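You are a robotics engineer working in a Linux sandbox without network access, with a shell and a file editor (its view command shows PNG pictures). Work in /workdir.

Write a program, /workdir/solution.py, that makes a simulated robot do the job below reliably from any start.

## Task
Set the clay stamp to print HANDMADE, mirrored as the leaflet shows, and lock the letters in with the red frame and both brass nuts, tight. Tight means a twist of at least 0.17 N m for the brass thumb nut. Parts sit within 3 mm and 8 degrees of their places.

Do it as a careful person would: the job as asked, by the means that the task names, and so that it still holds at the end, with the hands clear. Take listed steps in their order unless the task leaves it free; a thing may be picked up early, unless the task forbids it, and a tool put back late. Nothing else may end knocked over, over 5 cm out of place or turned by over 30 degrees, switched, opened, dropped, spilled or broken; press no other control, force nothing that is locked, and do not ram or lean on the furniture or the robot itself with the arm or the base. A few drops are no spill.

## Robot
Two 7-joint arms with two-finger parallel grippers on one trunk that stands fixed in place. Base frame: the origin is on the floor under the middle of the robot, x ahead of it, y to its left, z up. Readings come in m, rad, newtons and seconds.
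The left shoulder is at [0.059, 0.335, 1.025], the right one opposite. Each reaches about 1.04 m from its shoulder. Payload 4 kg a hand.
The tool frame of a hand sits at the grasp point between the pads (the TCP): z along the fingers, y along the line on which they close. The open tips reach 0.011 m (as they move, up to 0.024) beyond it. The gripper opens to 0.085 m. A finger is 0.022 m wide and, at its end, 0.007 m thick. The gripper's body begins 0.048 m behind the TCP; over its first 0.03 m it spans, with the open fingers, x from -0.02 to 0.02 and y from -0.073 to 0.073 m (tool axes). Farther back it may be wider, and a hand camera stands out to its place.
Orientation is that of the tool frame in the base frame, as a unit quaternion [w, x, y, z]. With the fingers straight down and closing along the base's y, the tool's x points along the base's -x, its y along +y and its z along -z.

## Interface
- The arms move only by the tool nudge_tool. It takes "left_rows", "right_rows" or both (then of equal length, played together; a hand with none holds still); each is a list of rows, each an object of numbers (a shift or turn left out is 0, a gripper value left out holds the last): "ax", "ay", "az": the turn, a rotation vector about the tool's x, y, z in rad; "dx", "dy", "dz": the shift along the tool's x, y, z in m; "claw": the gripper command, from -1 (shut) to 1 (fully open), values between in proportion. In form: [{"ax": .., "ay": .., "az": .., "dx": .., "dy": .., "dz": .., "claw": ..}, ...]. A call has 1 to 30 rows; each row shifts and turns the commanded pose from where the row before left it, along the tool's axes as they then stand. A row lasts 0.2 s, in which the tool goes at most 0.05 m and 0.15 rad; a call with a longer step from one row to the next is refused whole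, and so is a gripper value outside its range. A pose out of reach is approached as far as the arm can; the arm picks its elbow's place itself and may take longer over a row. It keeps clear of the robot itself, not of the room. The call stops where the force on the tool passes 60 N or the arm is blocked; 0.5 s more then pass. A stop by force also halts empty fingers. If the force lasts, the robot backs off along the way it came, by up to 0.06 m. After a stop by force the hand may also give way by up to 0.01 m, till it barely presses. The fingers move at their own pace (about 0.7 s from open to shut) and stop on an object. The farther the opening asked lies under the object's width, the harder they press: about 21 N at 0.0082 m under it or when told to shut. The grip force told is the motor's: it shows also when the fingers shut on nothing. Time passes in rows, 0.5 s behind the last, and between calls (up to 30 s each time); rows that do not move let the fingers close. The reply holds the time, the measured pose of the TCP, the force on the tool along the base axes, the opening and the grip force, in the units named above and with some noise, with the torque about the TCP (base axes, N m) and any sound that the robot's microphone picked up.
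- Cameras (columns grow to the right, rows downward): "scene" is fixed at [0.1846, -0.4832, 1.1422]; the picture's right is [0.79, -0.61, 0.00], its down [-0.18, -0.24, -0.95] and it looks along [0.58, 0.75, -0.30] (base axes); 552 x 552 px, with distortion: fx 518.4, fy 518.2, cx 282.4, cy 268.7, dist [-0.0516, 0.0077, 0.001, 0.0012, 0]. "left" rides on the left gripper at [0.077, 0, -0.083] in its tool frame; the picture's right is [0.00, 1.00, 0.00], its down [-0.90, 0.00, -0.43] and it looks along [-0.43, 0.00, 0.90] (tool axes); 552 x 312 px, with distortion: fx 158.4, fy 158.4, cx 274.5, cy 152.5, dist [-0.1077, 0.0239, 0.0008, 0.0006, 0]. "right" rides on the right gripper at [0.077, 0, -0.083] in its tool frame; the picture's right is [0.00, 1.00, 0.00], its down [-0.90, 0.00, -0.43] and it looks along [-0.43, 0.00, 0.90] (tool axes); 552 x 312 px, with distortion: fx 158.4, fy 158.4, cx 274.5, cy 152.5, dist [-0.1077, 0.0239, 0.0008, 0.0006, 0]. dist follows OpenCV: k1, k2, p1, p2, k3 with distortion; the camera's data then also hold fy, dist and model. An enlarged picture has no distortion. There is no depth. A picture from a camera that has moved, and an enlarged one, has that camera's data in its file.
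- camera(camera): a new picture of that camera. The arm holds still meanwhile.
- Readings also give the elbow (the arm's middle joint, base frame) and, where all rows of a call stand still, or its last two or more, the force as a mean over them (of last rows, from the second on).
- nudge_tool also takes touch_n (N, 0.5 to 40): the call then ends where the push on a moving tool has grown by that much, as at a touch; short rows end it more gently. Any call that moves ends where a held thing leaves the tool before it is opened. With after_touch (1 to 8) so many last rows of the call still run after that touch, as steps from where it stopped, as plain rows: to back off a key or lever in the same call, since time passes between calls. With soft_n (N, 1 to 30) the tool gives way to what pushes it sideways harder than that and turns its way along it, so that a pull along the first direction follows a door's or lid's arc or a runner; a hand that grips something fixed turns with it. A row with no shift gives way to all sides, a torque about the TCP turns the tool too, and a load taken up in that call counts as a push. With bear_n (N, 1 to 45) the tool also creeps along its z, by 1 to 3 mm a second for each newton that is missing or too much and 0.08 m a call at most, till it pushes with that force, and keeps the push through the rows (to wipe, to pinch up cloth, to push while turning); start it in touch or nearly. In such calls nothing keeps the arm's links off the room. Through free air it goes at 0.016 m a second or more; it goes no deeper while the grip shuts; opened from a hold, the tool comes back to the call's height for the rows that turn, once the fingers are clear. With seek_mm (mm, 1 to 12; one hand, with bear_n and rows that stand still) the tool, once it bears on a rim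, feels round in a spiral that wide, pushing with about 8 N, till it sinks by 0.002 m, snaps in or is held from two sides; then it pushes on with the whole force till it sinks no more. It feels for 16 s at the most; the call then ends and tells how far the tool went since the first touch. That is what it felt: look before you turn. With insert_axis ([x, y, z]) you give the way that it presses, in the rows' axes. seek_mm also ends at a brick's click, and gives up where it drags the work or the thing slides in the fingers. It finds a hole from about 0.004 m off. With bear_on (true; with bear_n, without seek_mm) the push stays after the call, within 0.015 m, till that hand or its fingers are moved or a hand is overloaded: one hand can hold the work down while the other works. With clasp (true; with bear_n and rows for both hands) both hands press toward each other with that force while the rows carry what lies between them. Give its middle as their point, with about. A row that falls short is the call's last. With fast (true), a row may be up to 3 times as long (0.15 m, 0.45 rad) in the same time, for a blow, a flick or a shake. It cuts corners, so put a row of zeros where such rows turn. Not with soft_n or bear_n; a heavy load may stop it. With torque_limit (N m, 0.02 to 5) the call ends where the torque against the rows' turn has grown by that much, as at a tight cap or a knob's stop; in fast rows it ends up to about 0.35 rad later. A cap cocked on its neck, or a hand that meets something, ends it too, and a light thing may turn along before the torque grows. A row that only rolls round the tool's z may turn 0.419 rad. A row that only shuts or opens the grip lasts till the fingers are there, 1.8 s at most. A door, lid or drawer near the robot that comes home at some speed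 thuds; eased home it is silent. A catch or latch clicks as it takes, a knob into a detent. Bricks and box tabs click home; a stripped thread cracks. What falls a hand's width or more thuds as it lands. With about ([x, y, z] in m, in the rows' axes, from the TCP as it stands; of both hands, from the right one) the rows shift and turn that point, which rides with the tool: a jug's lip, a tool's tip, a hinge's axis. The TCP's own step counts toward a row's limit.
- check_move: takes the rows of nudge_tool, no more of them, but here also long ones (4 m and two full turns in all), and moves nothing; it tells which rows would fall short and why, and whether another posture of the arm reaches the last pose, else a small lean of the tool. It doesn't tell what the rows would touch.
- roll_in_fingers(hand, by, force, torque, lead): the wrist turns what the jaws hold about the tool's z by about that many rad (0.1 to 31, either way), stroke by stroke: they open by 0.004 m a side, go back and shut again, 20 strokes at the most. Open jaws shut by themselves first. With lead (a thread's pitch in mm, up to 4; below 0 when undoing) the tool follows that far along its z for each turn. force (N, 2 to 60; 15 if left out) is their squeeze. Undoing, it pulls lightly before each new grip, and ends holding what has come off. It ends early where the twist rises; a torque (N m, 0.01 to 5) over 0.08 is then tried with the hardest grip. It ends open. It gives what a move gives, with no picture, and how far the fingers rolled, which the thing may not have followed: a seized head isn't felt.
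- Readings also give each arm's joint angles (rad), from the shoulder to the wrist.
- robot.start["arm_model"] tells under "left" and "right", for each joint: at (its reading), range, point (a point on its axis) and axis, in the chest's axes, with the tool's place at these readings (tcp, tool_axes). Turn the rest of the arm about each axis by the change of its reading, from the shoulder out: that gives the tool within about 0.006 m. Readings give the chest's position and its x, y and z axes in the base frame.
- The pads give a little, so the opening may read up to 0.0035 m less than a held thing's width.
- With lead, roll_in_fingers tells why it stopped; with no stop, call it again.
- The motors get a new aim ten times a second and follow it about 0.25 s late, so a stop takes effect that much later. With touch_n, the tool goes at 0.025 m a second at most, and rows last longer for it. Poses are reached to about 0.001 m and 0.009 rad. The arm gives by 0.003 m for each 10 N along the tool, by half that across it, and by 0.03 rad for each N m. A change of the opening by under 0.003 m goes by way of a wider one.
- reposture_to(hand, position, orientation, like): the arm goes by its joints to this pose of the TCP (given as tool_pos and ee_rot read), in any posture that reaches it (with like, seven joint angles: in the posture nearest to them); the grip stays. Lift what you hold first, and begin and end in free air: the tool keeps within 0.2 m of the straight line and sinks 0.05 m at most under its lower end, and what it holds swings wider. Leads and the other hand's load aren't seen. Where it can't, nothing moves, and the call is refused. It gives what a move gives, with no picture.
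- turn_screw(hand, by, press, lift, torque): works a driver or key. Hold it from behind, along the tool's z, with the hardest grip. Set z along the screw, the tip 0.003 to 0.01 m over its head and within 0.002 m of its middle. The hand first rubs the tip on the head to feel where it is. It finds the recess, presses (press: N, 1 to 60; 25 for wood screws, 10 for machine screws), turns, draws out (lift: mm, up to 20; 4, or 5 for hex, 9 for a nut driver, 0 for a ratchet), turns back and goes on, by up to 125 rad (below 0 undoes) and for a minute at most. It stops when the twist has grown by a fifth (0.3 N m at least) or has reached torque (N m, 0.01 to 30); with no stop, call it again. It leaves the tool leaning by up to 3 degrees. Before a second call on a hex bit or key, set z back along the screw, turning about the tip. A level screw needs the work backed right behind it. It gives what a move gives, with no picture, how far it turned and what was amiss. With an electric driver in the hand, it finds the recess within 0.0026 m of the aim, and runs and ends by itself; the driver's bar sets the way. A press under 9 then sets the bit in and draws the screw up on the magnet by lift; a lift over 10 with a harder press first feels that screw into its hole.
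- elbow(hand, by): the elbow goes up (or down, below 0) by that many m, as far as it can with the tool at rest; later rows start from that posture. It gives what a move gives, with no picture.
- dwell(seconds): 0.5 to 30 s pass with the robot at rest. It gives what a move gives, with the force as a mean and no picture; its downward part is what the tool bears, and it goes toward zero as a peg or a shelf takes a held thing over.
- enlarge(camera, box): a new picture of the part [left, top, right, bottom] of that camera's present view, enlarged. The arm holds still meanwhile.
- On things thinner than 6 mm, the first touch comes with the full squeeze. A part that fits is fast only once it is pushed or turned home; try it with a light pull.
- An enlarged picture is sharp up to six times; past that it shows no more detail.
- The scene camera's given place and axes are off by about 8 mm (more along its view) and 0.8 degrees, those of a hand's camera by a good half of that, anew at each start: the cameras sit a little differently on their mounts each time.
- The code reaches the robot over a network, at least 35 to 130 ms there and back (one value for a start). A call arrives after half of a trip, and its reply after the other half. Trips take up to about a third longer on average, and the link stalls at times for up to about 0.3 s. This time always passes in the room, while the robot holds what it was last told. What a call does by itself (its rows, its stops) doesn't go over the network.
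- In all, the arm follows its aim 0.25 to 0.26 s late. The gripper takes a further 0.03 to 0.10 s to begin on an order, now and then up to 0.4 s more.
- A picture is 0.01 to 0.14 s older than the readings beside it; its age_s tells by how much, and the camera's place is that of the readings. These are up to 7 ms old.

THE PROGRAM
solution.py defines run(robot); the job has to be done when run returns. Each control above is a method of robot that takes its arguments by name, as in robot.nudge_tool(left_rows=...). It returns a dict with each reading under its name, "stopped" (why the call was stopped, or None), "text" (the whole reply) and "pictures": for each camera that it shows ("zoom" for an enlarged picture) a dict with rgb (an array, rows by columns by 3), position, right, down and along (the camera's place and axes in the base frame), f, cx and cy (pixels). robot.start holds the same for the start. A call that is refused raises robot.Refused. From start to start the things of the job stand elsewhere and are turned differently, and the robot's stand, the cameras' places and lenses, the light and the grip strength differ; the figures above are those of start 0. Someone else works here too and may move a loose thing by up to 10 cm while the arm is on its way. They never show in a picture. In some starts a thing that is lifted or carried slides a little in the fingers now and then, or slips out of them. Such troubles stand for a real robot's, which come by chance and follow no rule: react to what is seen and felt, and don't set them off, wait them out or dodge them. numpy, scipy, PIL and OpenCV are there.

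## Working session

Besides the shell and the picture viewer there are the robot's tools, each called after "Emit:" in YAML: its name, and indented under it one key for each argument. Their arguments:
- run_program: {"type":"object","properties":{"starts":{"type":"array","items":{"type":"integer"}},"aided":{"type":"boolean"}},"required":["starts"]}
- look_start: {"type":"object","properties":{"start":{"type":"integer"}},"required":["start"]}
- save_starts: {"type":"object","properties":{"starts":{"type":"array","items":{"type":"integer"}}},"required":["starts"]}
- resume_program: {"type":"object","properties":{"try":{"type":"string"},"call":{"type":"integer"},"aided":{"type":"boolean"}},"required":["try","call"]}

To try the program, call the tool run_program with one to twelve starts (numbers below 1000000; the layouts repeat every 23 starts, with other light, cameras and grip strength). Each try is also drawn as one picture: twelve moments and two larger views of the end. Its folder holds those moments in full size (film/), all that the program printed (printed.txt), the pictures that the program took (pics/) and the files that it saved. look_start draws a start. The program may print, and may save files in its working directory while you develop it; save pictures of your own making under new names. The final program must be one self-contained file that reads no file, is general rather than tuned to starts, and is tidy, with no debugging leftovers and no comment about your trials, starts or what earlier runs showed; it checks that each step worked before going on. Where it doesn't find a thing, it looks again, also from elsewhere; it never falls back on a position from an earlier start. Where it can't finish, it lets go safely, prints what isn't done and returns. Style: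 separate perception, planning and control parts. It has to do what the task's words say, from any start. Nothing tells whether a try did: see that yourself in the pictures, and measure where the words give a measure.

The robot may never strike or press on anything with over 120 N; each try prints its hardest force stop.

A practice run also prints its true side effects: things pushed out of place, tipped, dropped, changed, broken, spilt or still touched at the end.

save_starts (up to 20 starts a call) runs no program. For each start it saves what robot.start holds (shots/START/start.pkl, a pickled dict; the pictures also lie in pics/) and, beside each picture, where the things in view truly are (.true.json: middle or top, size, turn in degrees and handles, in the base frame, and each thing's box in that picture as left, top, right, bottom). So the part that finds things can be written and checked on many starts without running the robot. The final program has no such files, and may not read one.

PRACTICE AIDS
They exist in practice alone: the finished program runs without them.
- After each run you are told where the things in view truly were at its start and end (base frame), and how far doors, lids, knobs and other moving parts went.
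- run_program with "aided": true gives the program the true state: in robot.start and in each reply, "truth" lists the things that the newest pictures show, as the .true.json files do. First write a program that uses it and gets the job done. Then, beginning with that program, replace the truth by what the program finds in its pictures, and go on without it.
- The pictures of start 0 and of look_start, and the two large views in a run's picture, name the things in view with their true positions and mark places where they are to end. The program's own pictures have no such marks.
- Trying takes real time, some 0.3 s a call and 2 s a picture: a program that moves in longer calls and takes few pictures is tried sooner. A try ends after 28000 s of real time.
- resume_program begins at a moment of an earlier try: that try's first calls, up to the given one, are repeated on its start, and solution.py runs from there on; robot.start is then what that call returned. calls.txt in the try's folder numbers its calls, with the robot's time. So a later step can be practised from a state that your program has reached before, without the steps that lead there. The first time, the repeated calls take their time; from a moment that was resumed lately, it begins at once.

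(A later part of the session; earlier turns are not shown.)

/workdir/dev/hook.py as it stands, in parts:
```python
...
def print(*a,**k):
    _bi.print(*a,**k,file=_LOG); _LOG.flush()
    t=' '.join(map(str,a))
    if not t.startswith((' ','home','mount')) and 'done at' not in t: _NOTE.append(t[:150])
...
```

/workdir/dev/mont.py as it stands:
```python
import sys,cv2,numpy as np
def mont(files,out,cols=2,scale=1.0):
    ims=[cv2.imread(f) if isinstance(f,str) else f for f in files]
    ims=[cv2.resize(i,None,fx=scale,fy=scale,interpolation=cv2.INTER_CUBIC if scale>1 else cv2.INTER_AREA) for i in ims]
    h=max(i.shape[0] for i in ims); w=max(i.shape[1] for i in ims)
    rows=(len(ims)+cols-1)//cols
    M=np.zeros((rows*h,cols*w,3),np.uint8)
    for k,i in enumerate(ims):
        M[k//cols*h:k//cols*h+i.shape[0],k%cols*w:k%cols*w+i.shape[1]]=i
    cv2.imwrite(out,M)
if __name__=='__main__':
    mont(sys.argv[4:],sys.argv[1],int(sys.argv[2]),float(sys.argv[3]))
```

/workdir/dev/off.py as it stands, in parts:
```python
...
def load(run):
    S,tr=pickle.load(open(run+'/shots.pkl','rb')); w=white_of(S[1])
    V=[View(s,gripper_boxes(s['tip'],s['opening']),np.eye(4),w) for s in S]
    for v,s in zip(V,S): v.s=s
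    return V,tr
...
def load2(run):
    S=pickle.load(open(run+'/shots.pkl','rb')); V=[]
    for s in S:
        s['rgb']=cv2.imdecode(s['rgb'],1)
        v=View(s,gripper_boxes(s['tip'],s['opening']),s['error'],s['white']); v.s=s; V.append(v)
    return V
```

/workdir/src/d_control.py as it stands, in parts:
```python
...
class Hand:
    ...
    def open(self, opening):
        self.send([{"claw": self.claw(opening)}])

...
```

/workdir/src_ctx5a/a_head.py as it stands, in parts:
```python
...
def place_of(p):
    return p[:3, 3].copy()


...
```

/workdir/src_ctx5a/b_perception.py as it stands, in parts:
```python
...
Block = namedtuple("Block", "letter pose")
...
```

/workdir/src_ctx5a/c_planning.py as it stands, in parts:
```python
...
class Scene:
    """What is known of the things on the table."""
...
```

Emit:
run_program:
  starts: [2,4,6,7,8,11,12,13]
  aided: true

```text
start 2: the program ran to its end; ended at 250 s after 203 calls; force stops 0; side effects: none; picture: runs/028_start2/film.png
truly, at the start (base frame, m): type holder middle [0.724, 0.092, 0.755], turned -89.0 degrees; letter h block middle [0.576, 0.132, 0.76], turned -87.0 degrees; letter a block middle [0.576, 0.182, 0.76], turned -94.0 degrees; letter n block middle [0.637, 0.232, 0.76], turned -88.0 degrees; letter d block middle [0.576, 0.032, 0.76], turned 94.0 degrees; letter m block middle [0.636, 0.082, 0.76], turned -92.0 degrees; letter a block middle [0.636, 0.032, 0.76], turned -85.0 degrees; letter d block middle [0.636, 0.182, 0.76], turned 87.0 degrees; letter e block middle [0.576, 0.082, 0.76], turned -93.0 degrees; clamp frame middle [0.819, 0.046, 0.756], turned -84.0 degrees; brass thumb nut middle [0.813, 0.222, 0.746], turned -94.0 degrees; brass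 thumb nut middle [0.742, -0.114, 0.746], turned -90.0 degrees; letter t block middle [0.577, 0.232, 0.76], turned -95.0 degrees; letter k block middle [0.636, 0.132, 0.76], turned -86.0 degrees; type tray middle [0.606, 0.132, 0.745], turned -90.0 degrees; brush carton middle [0.64, -0.218, 0.749], turned -2.0 degrees
truly, at the end (base frame, m): type holder middle [0.724, 0.092, 0.755], turned -89.0 degrees; letter h block middle [0.573, 0.129, 0.76], turned -91.0 degrees; letter a block middle [0.576, 0.182, 0.76], turned -94.0 degrees; letter n block middle [0.599, 0.144, 0.753], turned -56.0 degrees; letter d block middle [0.693, 0.054, 0.76], turned -85.0 degrees; letter m block middle [0.633, 0.085, 0.76], turned -93.0 degrees; letter a block middle [0.69, 0.108, 0.755], turned -170.0 degrees; letter d block middle [0.688, 0.149, 0.755], turned 0.0 degrees; letter e block middle [0.576, 0.082, 0.76], turned -93.0 degrees; clamp frame middle [0.819, 0.046, 0.756], turned -84.0 degrees; brass thumb nut middle [0.739, 0.135, 0.759], turned -88.0 degrees; brass thumb nut middle [0.73, -0.075, 0.746], turned 84.0 degrees; letter k block middle [0.636, 0.132, 0.76], turned -86.0 degrees; type tray middle [0.606, 0.132, 0.745], turned -90.0 degrees; frame rest middle [0.819, 0.046, 0.747], turned -84.0 degrees; brush carton middle [0.64, -0.218, 0.749], turned -2.0 degrees
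truly, parts that move: brown mailer left inner wall turns from 90 (shut) to 0 (open) degrees: 0 at the start, 0 to 0 on the way, 0 at the end
drop 0.65 [0.67899948 0.15505927 0.80529004] | drop 0.58 [0.65127828 0.06154766 0.80674425] | drop 0.42 [0.66424049 0.16416187 0.80579464] | drop 0.71 [0.68193708 0.09327629 0.80463829] | drop 0.41 [0.74385748 0.13584747 0.8042796 ] | drop 0.82 [ 0.7321858  -0.04208483  0.80719315] elbow 0.4861

start 4: the program ran to its end; ended at 248 s after 194 calls; force stops 0; side effects: none; picture: runs/028_start4/film.png
truly, at the start (base frame, m): type holder middle [0.738, 0.079, 0.755], turned -86.0 degrees; letter h block middle [0.572, 0.151, 0.76], turned -86.0 degrees; letter a block middle [0.572, 0.201, 0.76], turned -93.0 degrees; letter n block middle [0.631, 0.252, 0.76], turned -87.0 degrees; letter d block middle [0.573, 0.051, 0.76], turned 95.0 degrees; letter m block middle [0.633, 0.102, 0.76], turned -91.0 degrees; letter a block middle [0.633, 0.052, 0.76], turned -84.0 degrees; letter d block middle [0.632, 0.202, 0.76], turned 88.0 degrees; letter e block middle [0.573, 0.101, 0.76], turned -92.0 degrees; clamp frame middle [0.848, 0.042, 0.756], turned -106.0 degrees; brass thumb nut middle [0.733, 0.299, 0.746], turned -95.0 degrees; brass thumb nut middle [0.721, -0.109, 0.746], turned -64.0 degrees; letter t block middle [0.571, 0.251, 0.76], turned -94.0 degrees; letter k block middle [0.632, 0.152, 0.76], turned -85.0 degrees; type tray middle [0.602, 0.152, 0.745], turned -89.0 degrees; brush carton middle [0.64, -0.218, 0.749], turned -2.0 degrees
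truly, at the end (base frame, m): type holder middle [0.738, 0.079, 0.755], turned -86.0 degrees; letter h block middle [0.702, 0.049, 0.748], turned -78.0 degrees; letter a block middle [0.572, 0.201, 0.76], turned -93.0 degrees; letter n block middle [0.631, 0.252, 0.76], turned -87.0 degrees; letter d block middle [0.697, 0.082, 0.748], turned -154.0 degrees; letter m block middle [0.601, 0.127, 0.76], turned -74.0 degrees; letter a block middle [0.632, 0.051, 0.76], turned -84.0 degrees; letter d block middle [0.632, 0.202, 0.76], turned 88.0 degrees; letter e block middle [0.647, 0.11, 0.757], turned -83.0 degrees; clamp frame middle [0.848, 0.042, 0.756], turned -106.0 degrees; brass thumb nut middle [0.708, 0.283, 0.746], turned -100.0 degrees; brass thumb nut middle [0.741, -0.048, 0.759], turned -59.0 degrees; letter k block middle [0.632, 0.152, 0.76], turned -85.0 degrees; type tray middle [0.602, 0.152, 0.745], turned -89.0 degrees; frame rest middle [0.848, 0.042, 0.747], turned -106.0 degrees; brush carton middle [0.64, -0.218, 0.749], turned -2.0 degrees
truly, parts that move: brown mailer left inner wall turns from 90 (shut) to 0 (open) degrees: 0 at the start, 0 to 0 on the way, 0 at the end
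drop 0.39 [0.63093207 0.09882649 0.80492599] | drop 0.78 [0.68388055 0.11050741 0.80695974] | drop 0.68 [0.66512125 0.13220525 0.80427402] | drop 0.26 [0.7166194  0.2846233  0.80480645] | drop 0.81 [ 0.7427246  -0.0494361   0.80627475] elbow 0.4989

start 6: the program ran to its end; ended at 242 s after 198 calls; force stops 0; side effects: none; picture: runs/028_start6/film.png
truly, at the start (base frame, m): type holder middle [0.749, 0.135, 0.755], turned -90.0 degrees; letter h block middle [0.582, 0.104, 0.76], turned -94.0 degrees; letter a block middle [0.588, 0.154, 0.76], turned -101.0 degrees; letter n block middle [0.653, 0.197, 0.76], turned -95.0 degrees; letter d block middle [0.57, 0.005, 0.76], turned 87.0 degrees; letter m block middle [0.635, 0.048, 0.76], turned -99.0 degrees; letter a block middle [0.629, -0.002, 0.76], turned -92.0 degrees; letter d block middle [0.647, 0.147, 0.76], turned 80.0 degrees; letter e block middle [0.576, 0.055, 0.76], turned -100.0 degrees; clamp frame middle [0.836, 0.028, 0.756], turned -98.0 degrees; brass thumb nut middle [0.735, 0.303, 0.746], turned -65.0 degrees; brass thumb nut middle [0.65, -0.108, 0.746], turned -93.0 degrees; brush carton middle [0.64, -0.218, 0.749], turned -2.0 degrees; brown mailer left inner wall middle [0.647, -0.314, 0.741], turned to 0.0 degrees (shut 90.0, open 0.0); letter t block middle [0.594, 0.204, 0.76], turned -102.0 degrees; brown mailer left front ear middle [0.566, -0.377, 0.741], turned to -0.0 degrees (shut 90.0, open 0.0)
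truly, at the end (base frame, m): type holder middle [0.749, 0.135, 0.755], turned -90.0 degrees; letter h block middle [0.581, 0.104, 0.76], turned -94.0 degrees; letter a block middle [0.588, 0.154, 0.76], turned -101.0 degrees; letter n block middle [0.665, 0.114, 0.757], turned -74.0 degrees; letter d block middle [0.584, 0.012, 0.753], turned -115.0 degrees; letter m block middle [0.612, 0.12, 0.757], turned -42.0 degrees; letter a block middle [0.637, 0.066, 0.76], turned -101.0 degrees; letter d block middle [0.714, 0.183, 0.755], turned -1.0 degrees; letter e block middle [0.576, 0.055, 0.76], turned -100.0 degrees; clamp frame middle [0.836, 0.028, 0.756], turned -98.0 degrees; brass thumb nut middle [0.663, 0.144, 0.751], turned -55.0 degrees; brass thumb nut middle [0.65, -0.108, 0.746], turned -93.0 degrees; letter k block middle [0.629, 0.097, 0.76], turned -80.0 degrees; type tray middle [0.611, 0.101, 0.745], turned -97.0 degrees; brush carton middle [0.64, -0.218, 0.749], turned -2.0 degrees; trinket dish middle [0.765, -0.215, 0.75], turned -90.0 degrees
truly, parts that move: brown mailer left inner wall turns from 90 (shut) to 0 (open) degrees: 0 at the start, 0 to 0 on the way, 0 at the end; brown mailer left front ear turns from 90 (shut) to 0 (open) degrees: -0 at the start, -0 to -0 on the way, -0 at the end
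drop 0.6 [0.69479569 0.16715381 0.80563447] | drop 0.41 [0.67041735 0.08780692 0.80544635] | drop 0.15 [0.59116575 0.02095924 0.80613389] | drop 0.77 [0.71324405 0.1291769  0.80493414] | drop 0.43 [0.70869524 0.16142132 0.80598373] | there is no way to grip the nut elbow 0.4806

start 7: the program ran to its end; ended at 235 s after 192 calls; force stops 0; side effects: none; picture: runs/028_start7/film.png
truly, at the start (base frame, m): type holder middle [0.737, 0.103, 0.755], turned -94.0 degrees; letter h block middle [0.571, 0.105, 0.76], turned -89.0 degrees; letter a block middle [0.573, 0.155, 0.76], turned -96.0 degrees; letter n block middle [0.635, 0.203, 0.76], turned -90.0 degrees; letter d block middle [0.568, 0.005, 0.76], turned 92.0 degrees; letter m block middle [0.63, 0.053, 0.76], turned -94.0 degrees; letter a block middle [0.628, 0.003, 0.76], turned -87.0 degrees; letter d block middle [0.633, 0.153, 0.76], turned 85.0 degrees; letter e block middle [0.57, 0.055, 0.76], turned -95.0 degrees; clamp frame middle [0.866, 0.155, 0.756], turned -88.0 degrees; brass thumb nut middle [0.626, 0.31, 0.746], turned -63.0 degrees; brass thumb nut middle [0.687, -0.075, 0.746], turned -69.0 degrees; letter t block middle [0.575, 0.205, 0.76], turned -97.0 degrees; letter k block middle [0.631, 0.103, 0.76], turned -88.0 degrees; type tray middle [0.601, 0.104, 0.745], turned -92.0 degrees; brush carton middle [0.64, -0.218, 0.749], turned -2.0 degrees
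truly, at the end (base frame, m): type holder middle [0.737, 0.103, 0.755], turned -94.0 degrees; letter h block middle [0.613, 0.081, 0.76], turned -100.0 degrees; letter a block middle [0.618, 0.138, 0.757], turned -90.0 degrees; letter n block middle [0.635, 0.203, 0.76], turned -90.0 degrees; letter d block middle [0.627, -0.007, 0.76], turned 91.0 degrees; letter m block middle [0.63, 0.053, 0.76], turned -94.0 degrees; letter a block middle [0.727, 0.049, 0.762], turned -77.0 degrees; letter d block middle [0.633, 0.157, 0.76], turned 85.0 degrees; letter e block middle [0.57, 0.055, 0.76], turned -95.0 degrees; clamp frame middle [0.866, 0.155, 0.756], turned -88.0 degrees; brass thumb nut middle [0.615, 0.261, 0.749], turned -67.0 degrees; brass thumb nut middle [0.718, -0.038, 0.753], turned -3.0 degrees; letter k block middle [0.631, 0.097, 0.76], turned -87.0 degrees; type tray middle [0.601, 0.104, 0.745], turned -92.0 degrees; letter t block middle [0.575, 0.205, 0.76], turned -97.0 degrees; brush carton middle [0.64, -0.218, 0.749], turned -2.0 degrees
drop 0.55 [0.6740176  0.03246943 0.8061373 ] | the fingers did not close on the part | drop 0.35 [0.61520788 0.08322581 0.80516346] | drop 0.45 [0.6364578  0.14540623 0.80578792] | drop 0.33 [0.61738432 0.25973931 0.80488505] | drop 0.74 [ 0.71904282 -0.02893191  0.80544038] elbow 0.5068

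start 8: the program ran to its end; ended at 220 s after 182 calls; force stops 0; side effects: none; picture: runs/028_start8/film.png
truly, at the start (base frame, m): type holder middle [0.753, 0.129, 0.755], turned -84.0 degrees; letter h block middle [0.581, 0.125, 0.76], turned -85.0 degrees; letter a block middle [0.579, 0.175, 0.76], turned -92.0 degrees; letter n block middle [0.638, 0.227, 0.76], turned -86.0 degrees; letter d block middle [0.584, 0.025, 0.76], turned 96.0 degrees; letter m block middle [0.642, 0.077, 0.76], turned -90.0 degrees; letter a block middle [0.644, 0.027, 0.76], turned -83.0 degrees; letter d block middle [0.639, 0.177, 0.76], turned 89.0 degrees; letter e block middle [0.582, 0.075, 0.76], turned -91.0 degrees; clamp frame middle [0.837, 0.201, 0.756], turned -91.0 degrees; brass thumb nut middle [0.673, 0.304, 0.746], turned -99.0 degrees; brass thumb nut middle [0.737, -0.082, 0.746], turned -103.0 degrees; letter t block middle [0.578, 0.225, 0.76], turned -93.0 degrees; letter k block middle [0.641, 0.127, 0.76], turned -84.0 degrees; type tray middle [0.611, 0.126, 0.745], turned -88.0 degrees; brush carton middle [0.64, -0.218, 0.749], turned -2.0 degrees
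truly, at the end (base frame, m): type holder middle [0.753, 0.129, 0.755], turned -84.0 degrees; letter h block middle [0.696, 0.077, 0.756], turned -78.0 degrees; letter a block middle [0.579, 0.175, 0.76], turned -92.0 degrees; letter n block middle [0.638, 0.227, 0.76], turned -86.0 degrees; letter d block middle [0.584, 0.025, 0.76], turned 96.0 degrees; letter m block middle [0.653, 0.1, 0.753], turned 129.0 degrees; letter a block middle [0.65, 0.037, 0.76], turned -83.0 degrees; letter d block middle [0.639, 0.177, 0.76], turned 89.0 degrees; letter e block middle [0.595, 0.097, 0.76], turned -54.0 degrees; clamp frame middle [0.837, 0.201, 0.756], turned -91.0 degrees; brass thumb nut middle [0.668, 0.299, 0.746], turned -110.0 degrees; brass thumb nut middle [0.746, -0.05, 0.746], turned -116.0 degrees; letter k block middle [0.64, 0.146, 0.76], turned -27.0 degrees; type tray middle [0.611, 0.126, 0.745], turned -88.0 degrees; brush carton middle [0.64, -0.218, 0.749], turned -2.0 degrees; letter t block middle [0.578, 0.225, 0.76], turned -93.0 degrees
drop 0.13 [0.65235625 0.08456873 0.80673752] | drop 0.08 [0.6495816  0.03646025 0.80618496] | drop 0.25 [0.61775997 0.10686511 0.80649181] | drop 0.72 [0.69224592 0.08357314 0.80500861] | drop 0.24 [0.67204777 0.29983924 0.80676096] | drop 0.31 [ 0.74878836 -0.05648041  0.80435249] elbow 0.4727

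start 11: the program ran to its end; ended at 234 s after 198 calls; force stops 0; side effects: none; picture: runs/028_start11/film.png
truly, at the start (base frame, m): type holder middle [0.747, 0.116, 0.755], turned -96.0 degrees; letter h block middle [0.576, 0.017, 0.76], turned -92.0 degrees; letter a block middle [0.58, 0.067, 0.76], turned -99.0 degrees; letter n block middle [0.644, 0.112, 0.76], turned -93.0 degrees; letter d block middle [0.567, -0.082, 0.76], turned 89.0 degrees; letter m block middle [0.631, -0.037, 0.76], turned -97.0 degrees; letter a block middle [0.627, -0.087, 0.76], turned -90.0 degrees; letter d block middle [0.639, 0.062, 0.76], turned 82.0 degrees; letter e block middle [0.571, -0.032, 0.76], turned -98.0 degrees; clamp frame middle [0.857, 0.081, 0.756], turned -90.0 degrees; brass thumb nut middle [0.734, 0.307, 0.746], turned -111.0 degrees; brass thumb nut middle [0.739, -0.108, 0.746], turned -73.0 degrees; brush carton middle [0.64, -0.218, 0.749], turned -2.0 degrees; letter k block middle [0.635, 0.012, 0.76], turned -91.0 degrees; type tray middle [0.605, 0.015, 0.745], turned -95.0 degrees; letter t block middle [0.584, 0.117, 0.76], turned -100.0 degrees
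truly, at the end (base frame, m): type holder middle [0.747, 0.116, 0.755], turned -96.0 degrees; letter h block middle [0.705, 0.041, 0.759], turned -88.0 degrees; letter a block middle [0.58, 0.067, 0.76], turned -99.0 degrees; letter n block middle [0.703, 0.111, 0.752], turned 12.0 degrees; letter d block middle [0.567, -0.082, 0.76], turned 89.0 degrees; letter m block middle [0.631, -0.037, 0.76], turned -97.0 degrees; letter a block middle [0.627, -0.087, 0.76], turned -90.0 degrees; letter d block middle [0.654, 0.075, 0.76], turned 63.0 degrees; letter e block middle [0.601, -0.004, 0.753], turned 131.0 degrees; clamp frame middle [0.857, 0.081, 0.756], turned -90.0 degrees; brass thumb nut middle [0.638, 0.094, 0.754], turned -93.0 degrees; brass thumb nut middle [0.727, -0.063, 0.746], turned 57.0 degrees; letter k block middle [0.639, 0.012, 0.76], turned -85.0 degrees; type tray middle [0.605, 0.015, 0.745], turned -95.0 degrees; letter t block middle [0.584, 0.117, 0.76], turned -100.0 degrees; brush carton middle [0.64, -0.218, 0.749], turned -2.0 degrees
drop 0.19 [0.6001485  0.0071651  0.80423389] | drop 0.78 [0.6847239  0.04370311 0.80638664] | drop 0.99 [0.71990941 0.09257729 0.8053187 ] | drop 0.15 [0.65187391 0.07550466 0.8058259 ] | drop 0.7 [0.63922087 0.09384429 0.80666909] | drop 0.87 [ 0.73657438 -0.01168054  0.80455893] elbow 0.3916

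start 12: the program ran to its end; ended at 208 s after 162 calls; force stops 0; side effects: none; picture: runs/028_start12/film.png
truly, at the start (base frame, m): type holder middle [0.734, 0.117, 0.755], turned -87.0 degrees; letter h block middle [0.564, 0.133, 0.76], turned -91.0 degrees; letter a block middle [0.567, 0.183, 0.76], turned -98.0 degrees; letter n block middle [0.631, 0.229, 0.76], turned -92.0 degrees; letter d block middle [0.557, 0.034, 0.76], turned 90.0 degrees; letter m block middle [0.62, 0.079, 0.76], turned -96.0 degrees; letter a block middle [0.617, 0.029, 0.76], turned -89.0 degrees; letter d block middle [0.627, 0.179, 0.76], turned 83.0 degrees; letter e block middle [0.56, 0.083, 0.76], turned -97.0 degrees; clamp frame middle [0.824, 0.111, 0.756], turned -96.0 degrees; brass thumb nut middle [0.745, 0.317, 0.746], turned -93.0 degrees; brass thumb nut middle [0.815, -0.052, 0.746], turned -84.0 degrees; brush carton middle [0.64, -0.218, 0.749], turned -2.0 degrees; letter t block middle [0.571, 0.233, 0.76], turned -99.0 degrees; brown mailer left inner wall middle [0.647, -0.314, 0.741], turned to 0.0 degrees (shut 90.0, open 0.0); brown mailer left wall top middle [0.647, -0.342, 0.741], turned to 0.0 degrees (shut 90.0, open 0.0)
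truly, at the end (base frame, m): type holder middle [0.734, 0.117, 0.755], turned -87.0 degrees; letter h block middle [0.564, 0.133, 0.76], turned -91.0 degrees; letter a block middle [0.567, 0.183, 0.76], turned -98.0 degrees; letter n block middle [0.681, 0.127, 0.755], turned -98.0 degrees; letter d block middle [0.557, 0.033, 0.76], turned 90.0 degrees; letter m block middle [0.735, 0.11, 0.762], turned 145.0 degrees; letter a block middle [0.627, 0.032, 0.76], turned -89.0 degrees; letter d block middle [0.627, 0.179, 0.76], turned 83.0 degrees; letter e block middle [0.618, 0.109, 0.76], turned -96.0 degrees; clamp frame middle [0.824, 0.111, 0.756], turned -96.0 degrees; brass thumb nut middle [0.68, 0.201, 0.752], turned -95.0 degrees; brass thumb nut middle [0.751, -0.005, 0.759], turned -42.0 degrees; letter k block middle [0.624, 0.129, 0.76], turned -90.0 degrees; type tray middle [0.594, 0.131, 0.745], turned -94.0 degrees; frame rest middle [0.824, 0.111, 0.747], turned -96.0 degrees; letter t block middle [0.571, 0.233, 0.76], turned -99.0 degrees
truly, parts that move: brown mailer left inner wall turns from 90 (shut) to 0 (open) degrees: 0 at the start, 0 to 0 on the way, 0 at the end; brown mailer left wall top turns from 90 (shut) to 0 (open) degrees: 0 at the start, 0 to 0 on the way, 0 at the end
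drop 0.14 [0.626227   0.0328417  0.80555158] | drop 0.67 [0.6854303  0.1362113  0.80576619] | drop 0.95 [0.70558298 0.12417817 0.8045843 ] | drop 0.3 [0.60270197 0.11348148 0.80479529] | drop 0.5 [0.7062194  0.2016233  0.80550645] | drop 0.81 [ 0.75570938 -0.00800575  0.80500956] elbow 0.4945

start 13: the program ran to its end; ended at 258 s after 210 calls; force stops 0; side effects: none; picture: runs/028_start13/film.png
truly, at the start (base frame, m): type holder middle [0.759, 0.132, 0.755], turned -92.0 degrees; letter h block middle [0.571, 0.118, 0.76], turned -94.0 degrees; letter a block middle [0.577, 0.167, 0.76], turned -101.0 degrees; letter n block middle [0.642, 0.21, 0.76], turned -95.0 degrees; letter d block middle [0.559, 0.018, 0.76], turned 87.0 degrees; letter m block middle [0.625, 0.061, 0.76], turned -99.0 degrees; letter a block middle [0.619, 0.011, 0.76], turned -92.0 degrees; letter d block middle [0.636, 0.16, 0.76], turned 80.0 degrees; letter e block middle [0.565, 0.068, 0.76], turned -100.0 degrees; clamp frame middle [0.837, 0.053, 0.756], turned -91.0 degrees; brass thumb nut middle [0.635, 0.3, 0.746], turned -121.0 degrees; brass thumb nut middle [0.724, -0.048, 0.746], turned -96.0 degrees; letter t block middle [0.582, 0.217, 0.76], turned -102.0 degrees; letter k block middle [0.63, 0.111, 0.76], turned -93.0 degrees; type tray middle [0.601, 0.114, 0.745], turned -97.0 degrees; brush carton middle [0.64, -0.218, 0.749], turned -2.0 degrees
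truly, at the end (base frame, m): type holder middle [0.759, 0.132, 0.755], turned -92.0 degrees; letter h block middle [0.603, 0.105, 0.757], turned 167.0 degrees; letter a block middle [0.577, 0.167, 0.76], turned -101.0 degrees; letter n block middle [0.697, 0.132, 0.755], turned -104.0 degrees; letter d block middle [0.559, 0.018, 0.76], turned 87.0 degrees; letter m block middle [0.622, 0.044, 0.753], turned 82.0 degrees; letter a block middle [0.619, 0.011, 0.76], turned -92.0 degrees; letter d block middle [0.624, 0.165, 0.76], turned 67.0 degrees; letter e block middle [0.648, 0.142, 0.753], turned -65.0 degrees; clamp frame middle [0.837, 0.053, 0.756], turned -91.0 degrees; brass thumb nut middle [0.591, 0.132, 0.751], turned -122.0 degrees; brass thumb nut middle [0.756, -0.009, 0.752], turned 58.0 degrees; letter k block middle [0.63, 0.11, 0.76], turned -93.0 degrees; type tray middle [0.601, 0.114, 0.745], turned -97.0 degrees; frame rest middle [0.837, 0.053, 0.747], turned -91.0 degrees; letter t block middle [0.582, 0.217, 0.76], turned -102.0 degrees
drop 0.58 [0.66529194 0.14339632 0.80530049] | drop 0.32 [0.62354193 0.1016981  0.80508132] | drop 0.86 [0.72077187 0.12222249 0.80696603] | drop 0.74 [0.59473508 0.13470143 0.80532638] | drop 0.26 [ 0.73332123 -0.03479188  0.80574111] elbow 0.4901
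```

```bash
cd /workdir; for s in 2 4 6 7 8 11 12 13; do echo == $s; grep -E "^  (letter|brass)" runs/028_start$s/log.txt | cut -c1-90; done; cat > dev/t15.py <<'E'
from off import *
ims=[]
for s in (2,4,6,7,8,11,12,13):
    V=load2(f'runs/028_start{s}')
    I=[i for i,v in enumerate(V) if v.s['tag']=='_main'][::2]
    ims+=[V[i].s['rgb'][20:292,120:432,::-1] for i in I]
print(len(ims)); mont(ims,'pics/m1.png',7,0.72)
E
python3 dev/t15.py
```

```text
== 2
  letter n block [0.599, 0.144, 0.753] 91 [0.745, 0.761]
  letter d block [0.693, 0.054, 0.76] 56 [0.739, 0.78]
  brass thumb nut [0.739, 0.135, 0.759] 0 [0.753, 0.765]
  brass thumb nut [0.73, -0.075, 0.746] 180 [0.74, 0.752]
== 4
  letter h block [0.702, 0.049, 0.748] 91 [0.74, 0.756]
  letter d block [0.697, 0.082, 0.748] 91 [0.74, 0.756]
  letter e block [0.647, 0.11, 0.757] 101 [0.74, 0.774]
  brass thumb nut [0.708, 0.283, 0.746] 0 [0.74, 0.752]
  brass thumb nut [0.741, -0.048, 0.759] 0 [0.753, 0.766]
== 6
  letter n block [0.665, 0.114, 0.757] 101 [0.74, 0.774]
  letter d block [0.584, 0.012, 0.753] 91 [0.745, 0.761]
  letter m block [0.612, 0.12, 0.757] 101 [0.74, 0.774]
  brass thumb nut [0.663, 0.144, 0.751] 180 [0.745, 0.757]
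  brass thumb nut [0.65, -0.108, 0.746] 0 [0.74, 0.752]
== 7
  letter a block [0.618, 0.138, 0.757] 101 [0.74, 0.774]
  letter a block [0.727, 0.049, 0.762] 90 [0.753, 0.77]
  brass thumb nut [0.615, 0.261, 0.749] 25 [0.736, 0.761]
  brass thumb nut [0.718, -0.038, 0.753] 90 [0.737, 0.768]
== 8
  letter h block [0.696, 0.077, 0.756] 129 [0.735, 0.777]
  letter m block [0.653, 0.1, 0.753] 91 [0.745, 0.761]
  brass thumb nut [0.668, 0.299, 0.746] 0 [0.74, 0.752]
  brass thumb nut [0.746, -0.05, 0.746] 0 [0.74, 0.752]
== 11
  letter h block [0.705, 0.041, 0.759] 57 [0.739, 0.78]
  letter n block [0.703, 0.111, 0.752] 71 [0.74, 0.765]
  letter e block [0.601, -0.004, 0.753] 91 [0.745, 0.761]
  brass thumb nut [0.638, 0.094, 0.754] 26 [0.741, 0.767]
  brass thumb nut [0.727, -0.063, 0.746] 180 [0.74, 0.752]
== 12
  letter m block [0.735, 0.11, 0.762] 91 [0.753, 0.77]
  brass thumb nut [0.68, 0.201, 0.752] 144 [0.74, 0.765]
  brass thumb nut [0.751, -0.005, 0.759] 0 [0.753, 0.765]
== 13
  letter h block [0.603, 0.105, 0.757] 101 [0.74, 0.774]
  letter n block [0.697, 0.132, 0.755] 180 [0.74, 0.771]
  letter m block [0.622, 0.044, 0.753] 91 [0.745, 0.761]
  letter e block [0.648, 0.142, 0.753] 91 [0.745, 0.761]
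  brass thumb nut [0.591, 0.132, 0.751] 0 [0.745, 0.757]
  brass thumb nut [0.756, -0.009, 0.752] 140 [0.737, 0.768]
36
```

View /workdir/pics/m1.png

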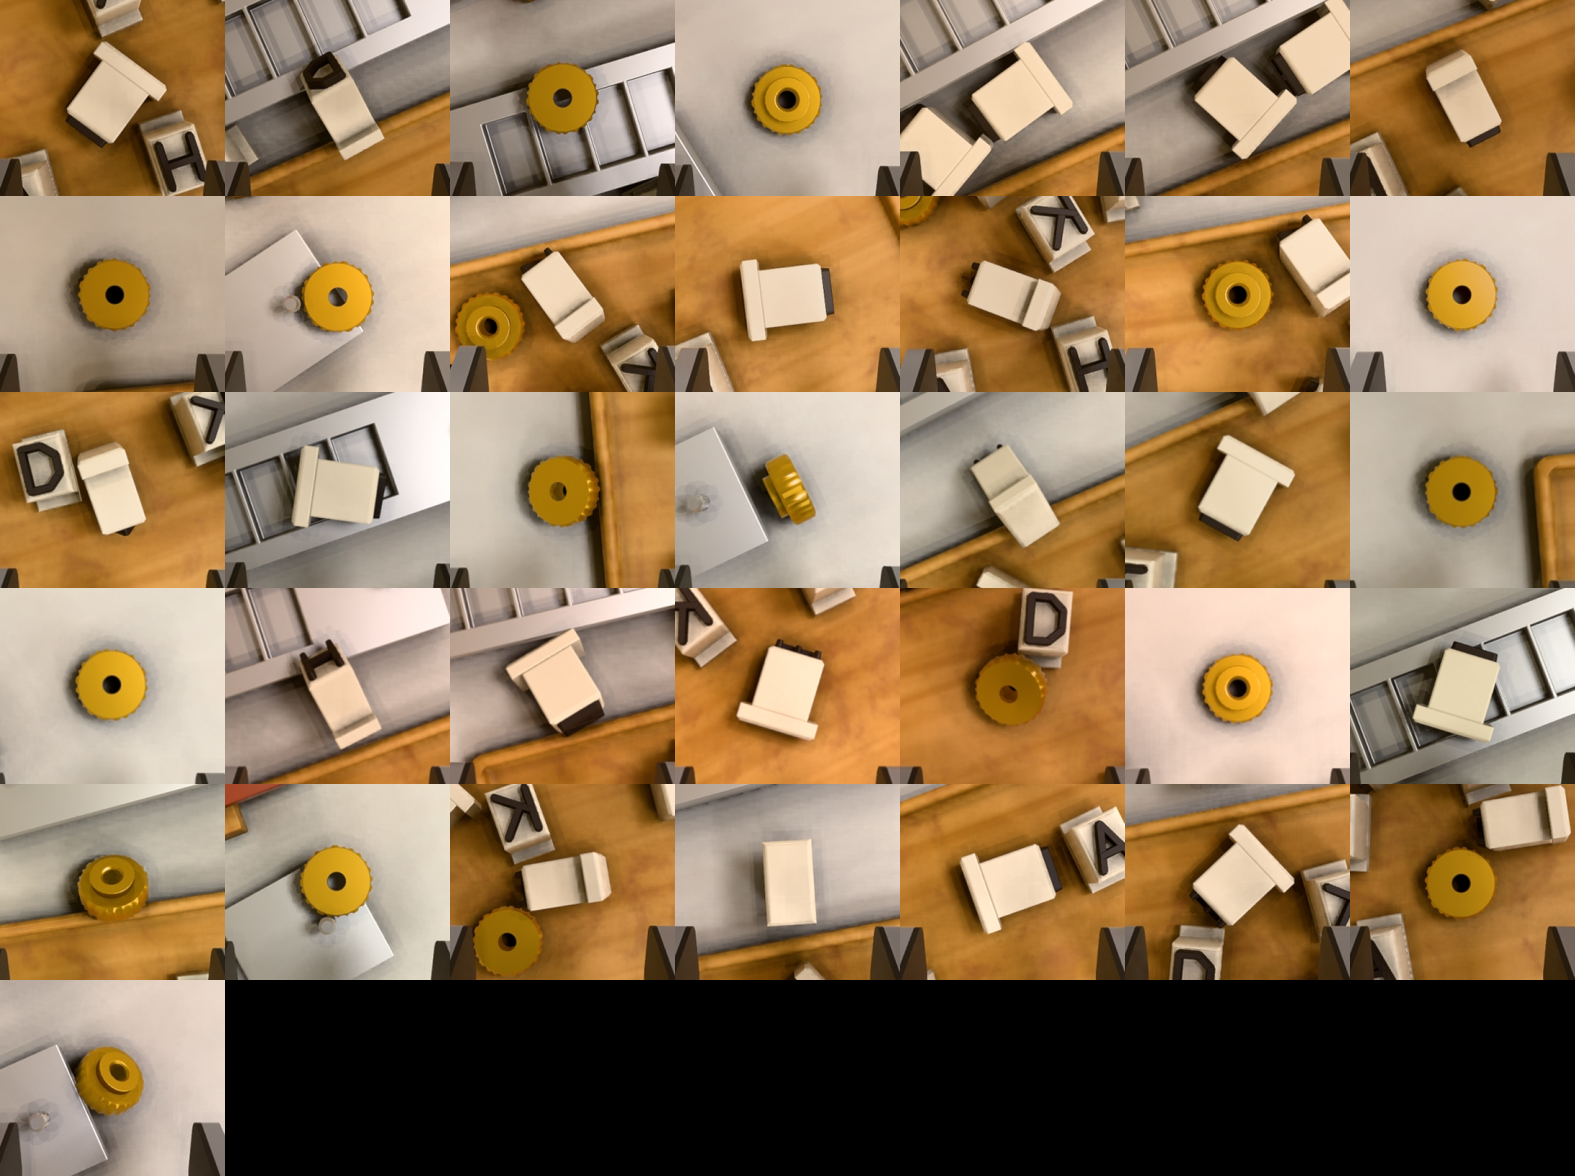

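```bash
cd /workdir; grep -B8 "no way" runs/028_start6/log.txt; cat > dev/t16.py <<'E'
from off import *
exec(open('/workdir/src/c_planning.py').read())
S=pickle.load(open('runs/028_start6/states.pkl','rb'))
d=pickle.loads(S[-1][2])[0]
sc=Scene(); sc.__dict__.update(d); sc.blocks=[Block(*b) for b in sc.blocks]
print([(b.letter,place_of(b.pose)) for b in sc.blocks],sc.nuts,sc.frame,sc.holder)
E
python3 dev/t16.py; cat dev/mont.py
```

```text
  nut [0.7349 0.3032 0.7398] 0.98 1.0
   [25 measure_held 181.0]
  slide [ 0.13  0.09 -0.  ] 0.0 0.6 0.0247
drop 0.43 [0.70869524 0.16142132 0.80598373]
   [26 wide_view 188.8]
   [27 wide_view 190.9]
   [28 find_nut 195.3]
  nut [0.6632 0.1441 0.7398] 0.97 1.0
there is no way to grip the nut
[('E', array([0.58, 0.06, 0.74])), ('K', array([0.63, 0.1 , 0.74])), ('H', array([0.58, 0.11, 0.74])), ('A', array([0.59, 0.15, 0.74])), ('A', array([ 0.63, -0.  ,  0.74])), ('T', array([0.59, 0.2 , 0.74]))] [array([[ 1.  , -0.  ,  0.  ,  0.65],
       [ 0.  ,  1.  ,  0.  , -0.11],
       [ 0.  ,  0.  ,  1.  ,  0.74],
       [ 0.  ,  0.  ,  0.  ,  1.  ]])] [[-0.14  0.99  0.    0.84]
 [-0.99 -0.14  0.    0.03]
 [ 0.    0.    1.    0.75]
 [ 0.    0.    0.    1.  ]] [[ 0.01  1.    0.    0.75]
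 [-1.    0.01  0.    0.14]
 [ 0.    0.    1.    0.74]
 [ 0.    0.    0.    1.  ]]
import sys,cv2,numpy as np
def mont(files,out,cols=2,scale=1.0):
    ims=[cv2.imread(f) if isinstance(f,str) else f for f in files]
    ims=[cv2.resize(i,None,fx=scale,fy=scale,interpolation=cv2.INTER_CUBIC if scale>1 else cv2.INTER_AREA) for i in ims]
    h=max(i.shape[0] for i in ims); w=max(i.shape[1] for i in ims)
    rows=(len(ims)+cols-1)//cols
    M=np.zeros((rows*h,cols*w,3),np.uint8)
    for k,i in enumerate(ims):
        M[k//cols*h:k//cols*h+i.shape[0],k%cols*w:k%cols*w+i.shape[1]]=i
    cv2.imwrite(out,M)
if __name__=='__main__':
    mont(sys.argv[4:],sys.argv[1],int(sys.argv[2]),float(sys.argv[3]))
```

```bash
cd /workdir; cat > dev/t17.py <<'E'
from off import *
ims=[]
for s in (2,4,11,13):
    V=load2(f'runs/028_start{s}')
    i=[i for i,v in enumerate(V) if v.s['tag']=='wide_view'][-2]
    v=V[i]; x=v.s['rgb'].astype(float)/v.s['white']; r,g,b=np.moveaxis(x,2,0)
    f=lambda a,lo,hi: cv2.cvtColor(np.uint8(np.clip((a-lo)/(hi-lo),0,1)*255),cv2.COLOR_GRAY2BGR)
    ims+=[v.s['rgb'][...,::-1],f((r-b)/(r+b+.1),-.05,.2),f((g-b)/(r+.1),.2,.7)]
mont(ims,'pics/m1.png',3,0.95)
E
python3 dev/t17.py
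```

```text
(no output)
```

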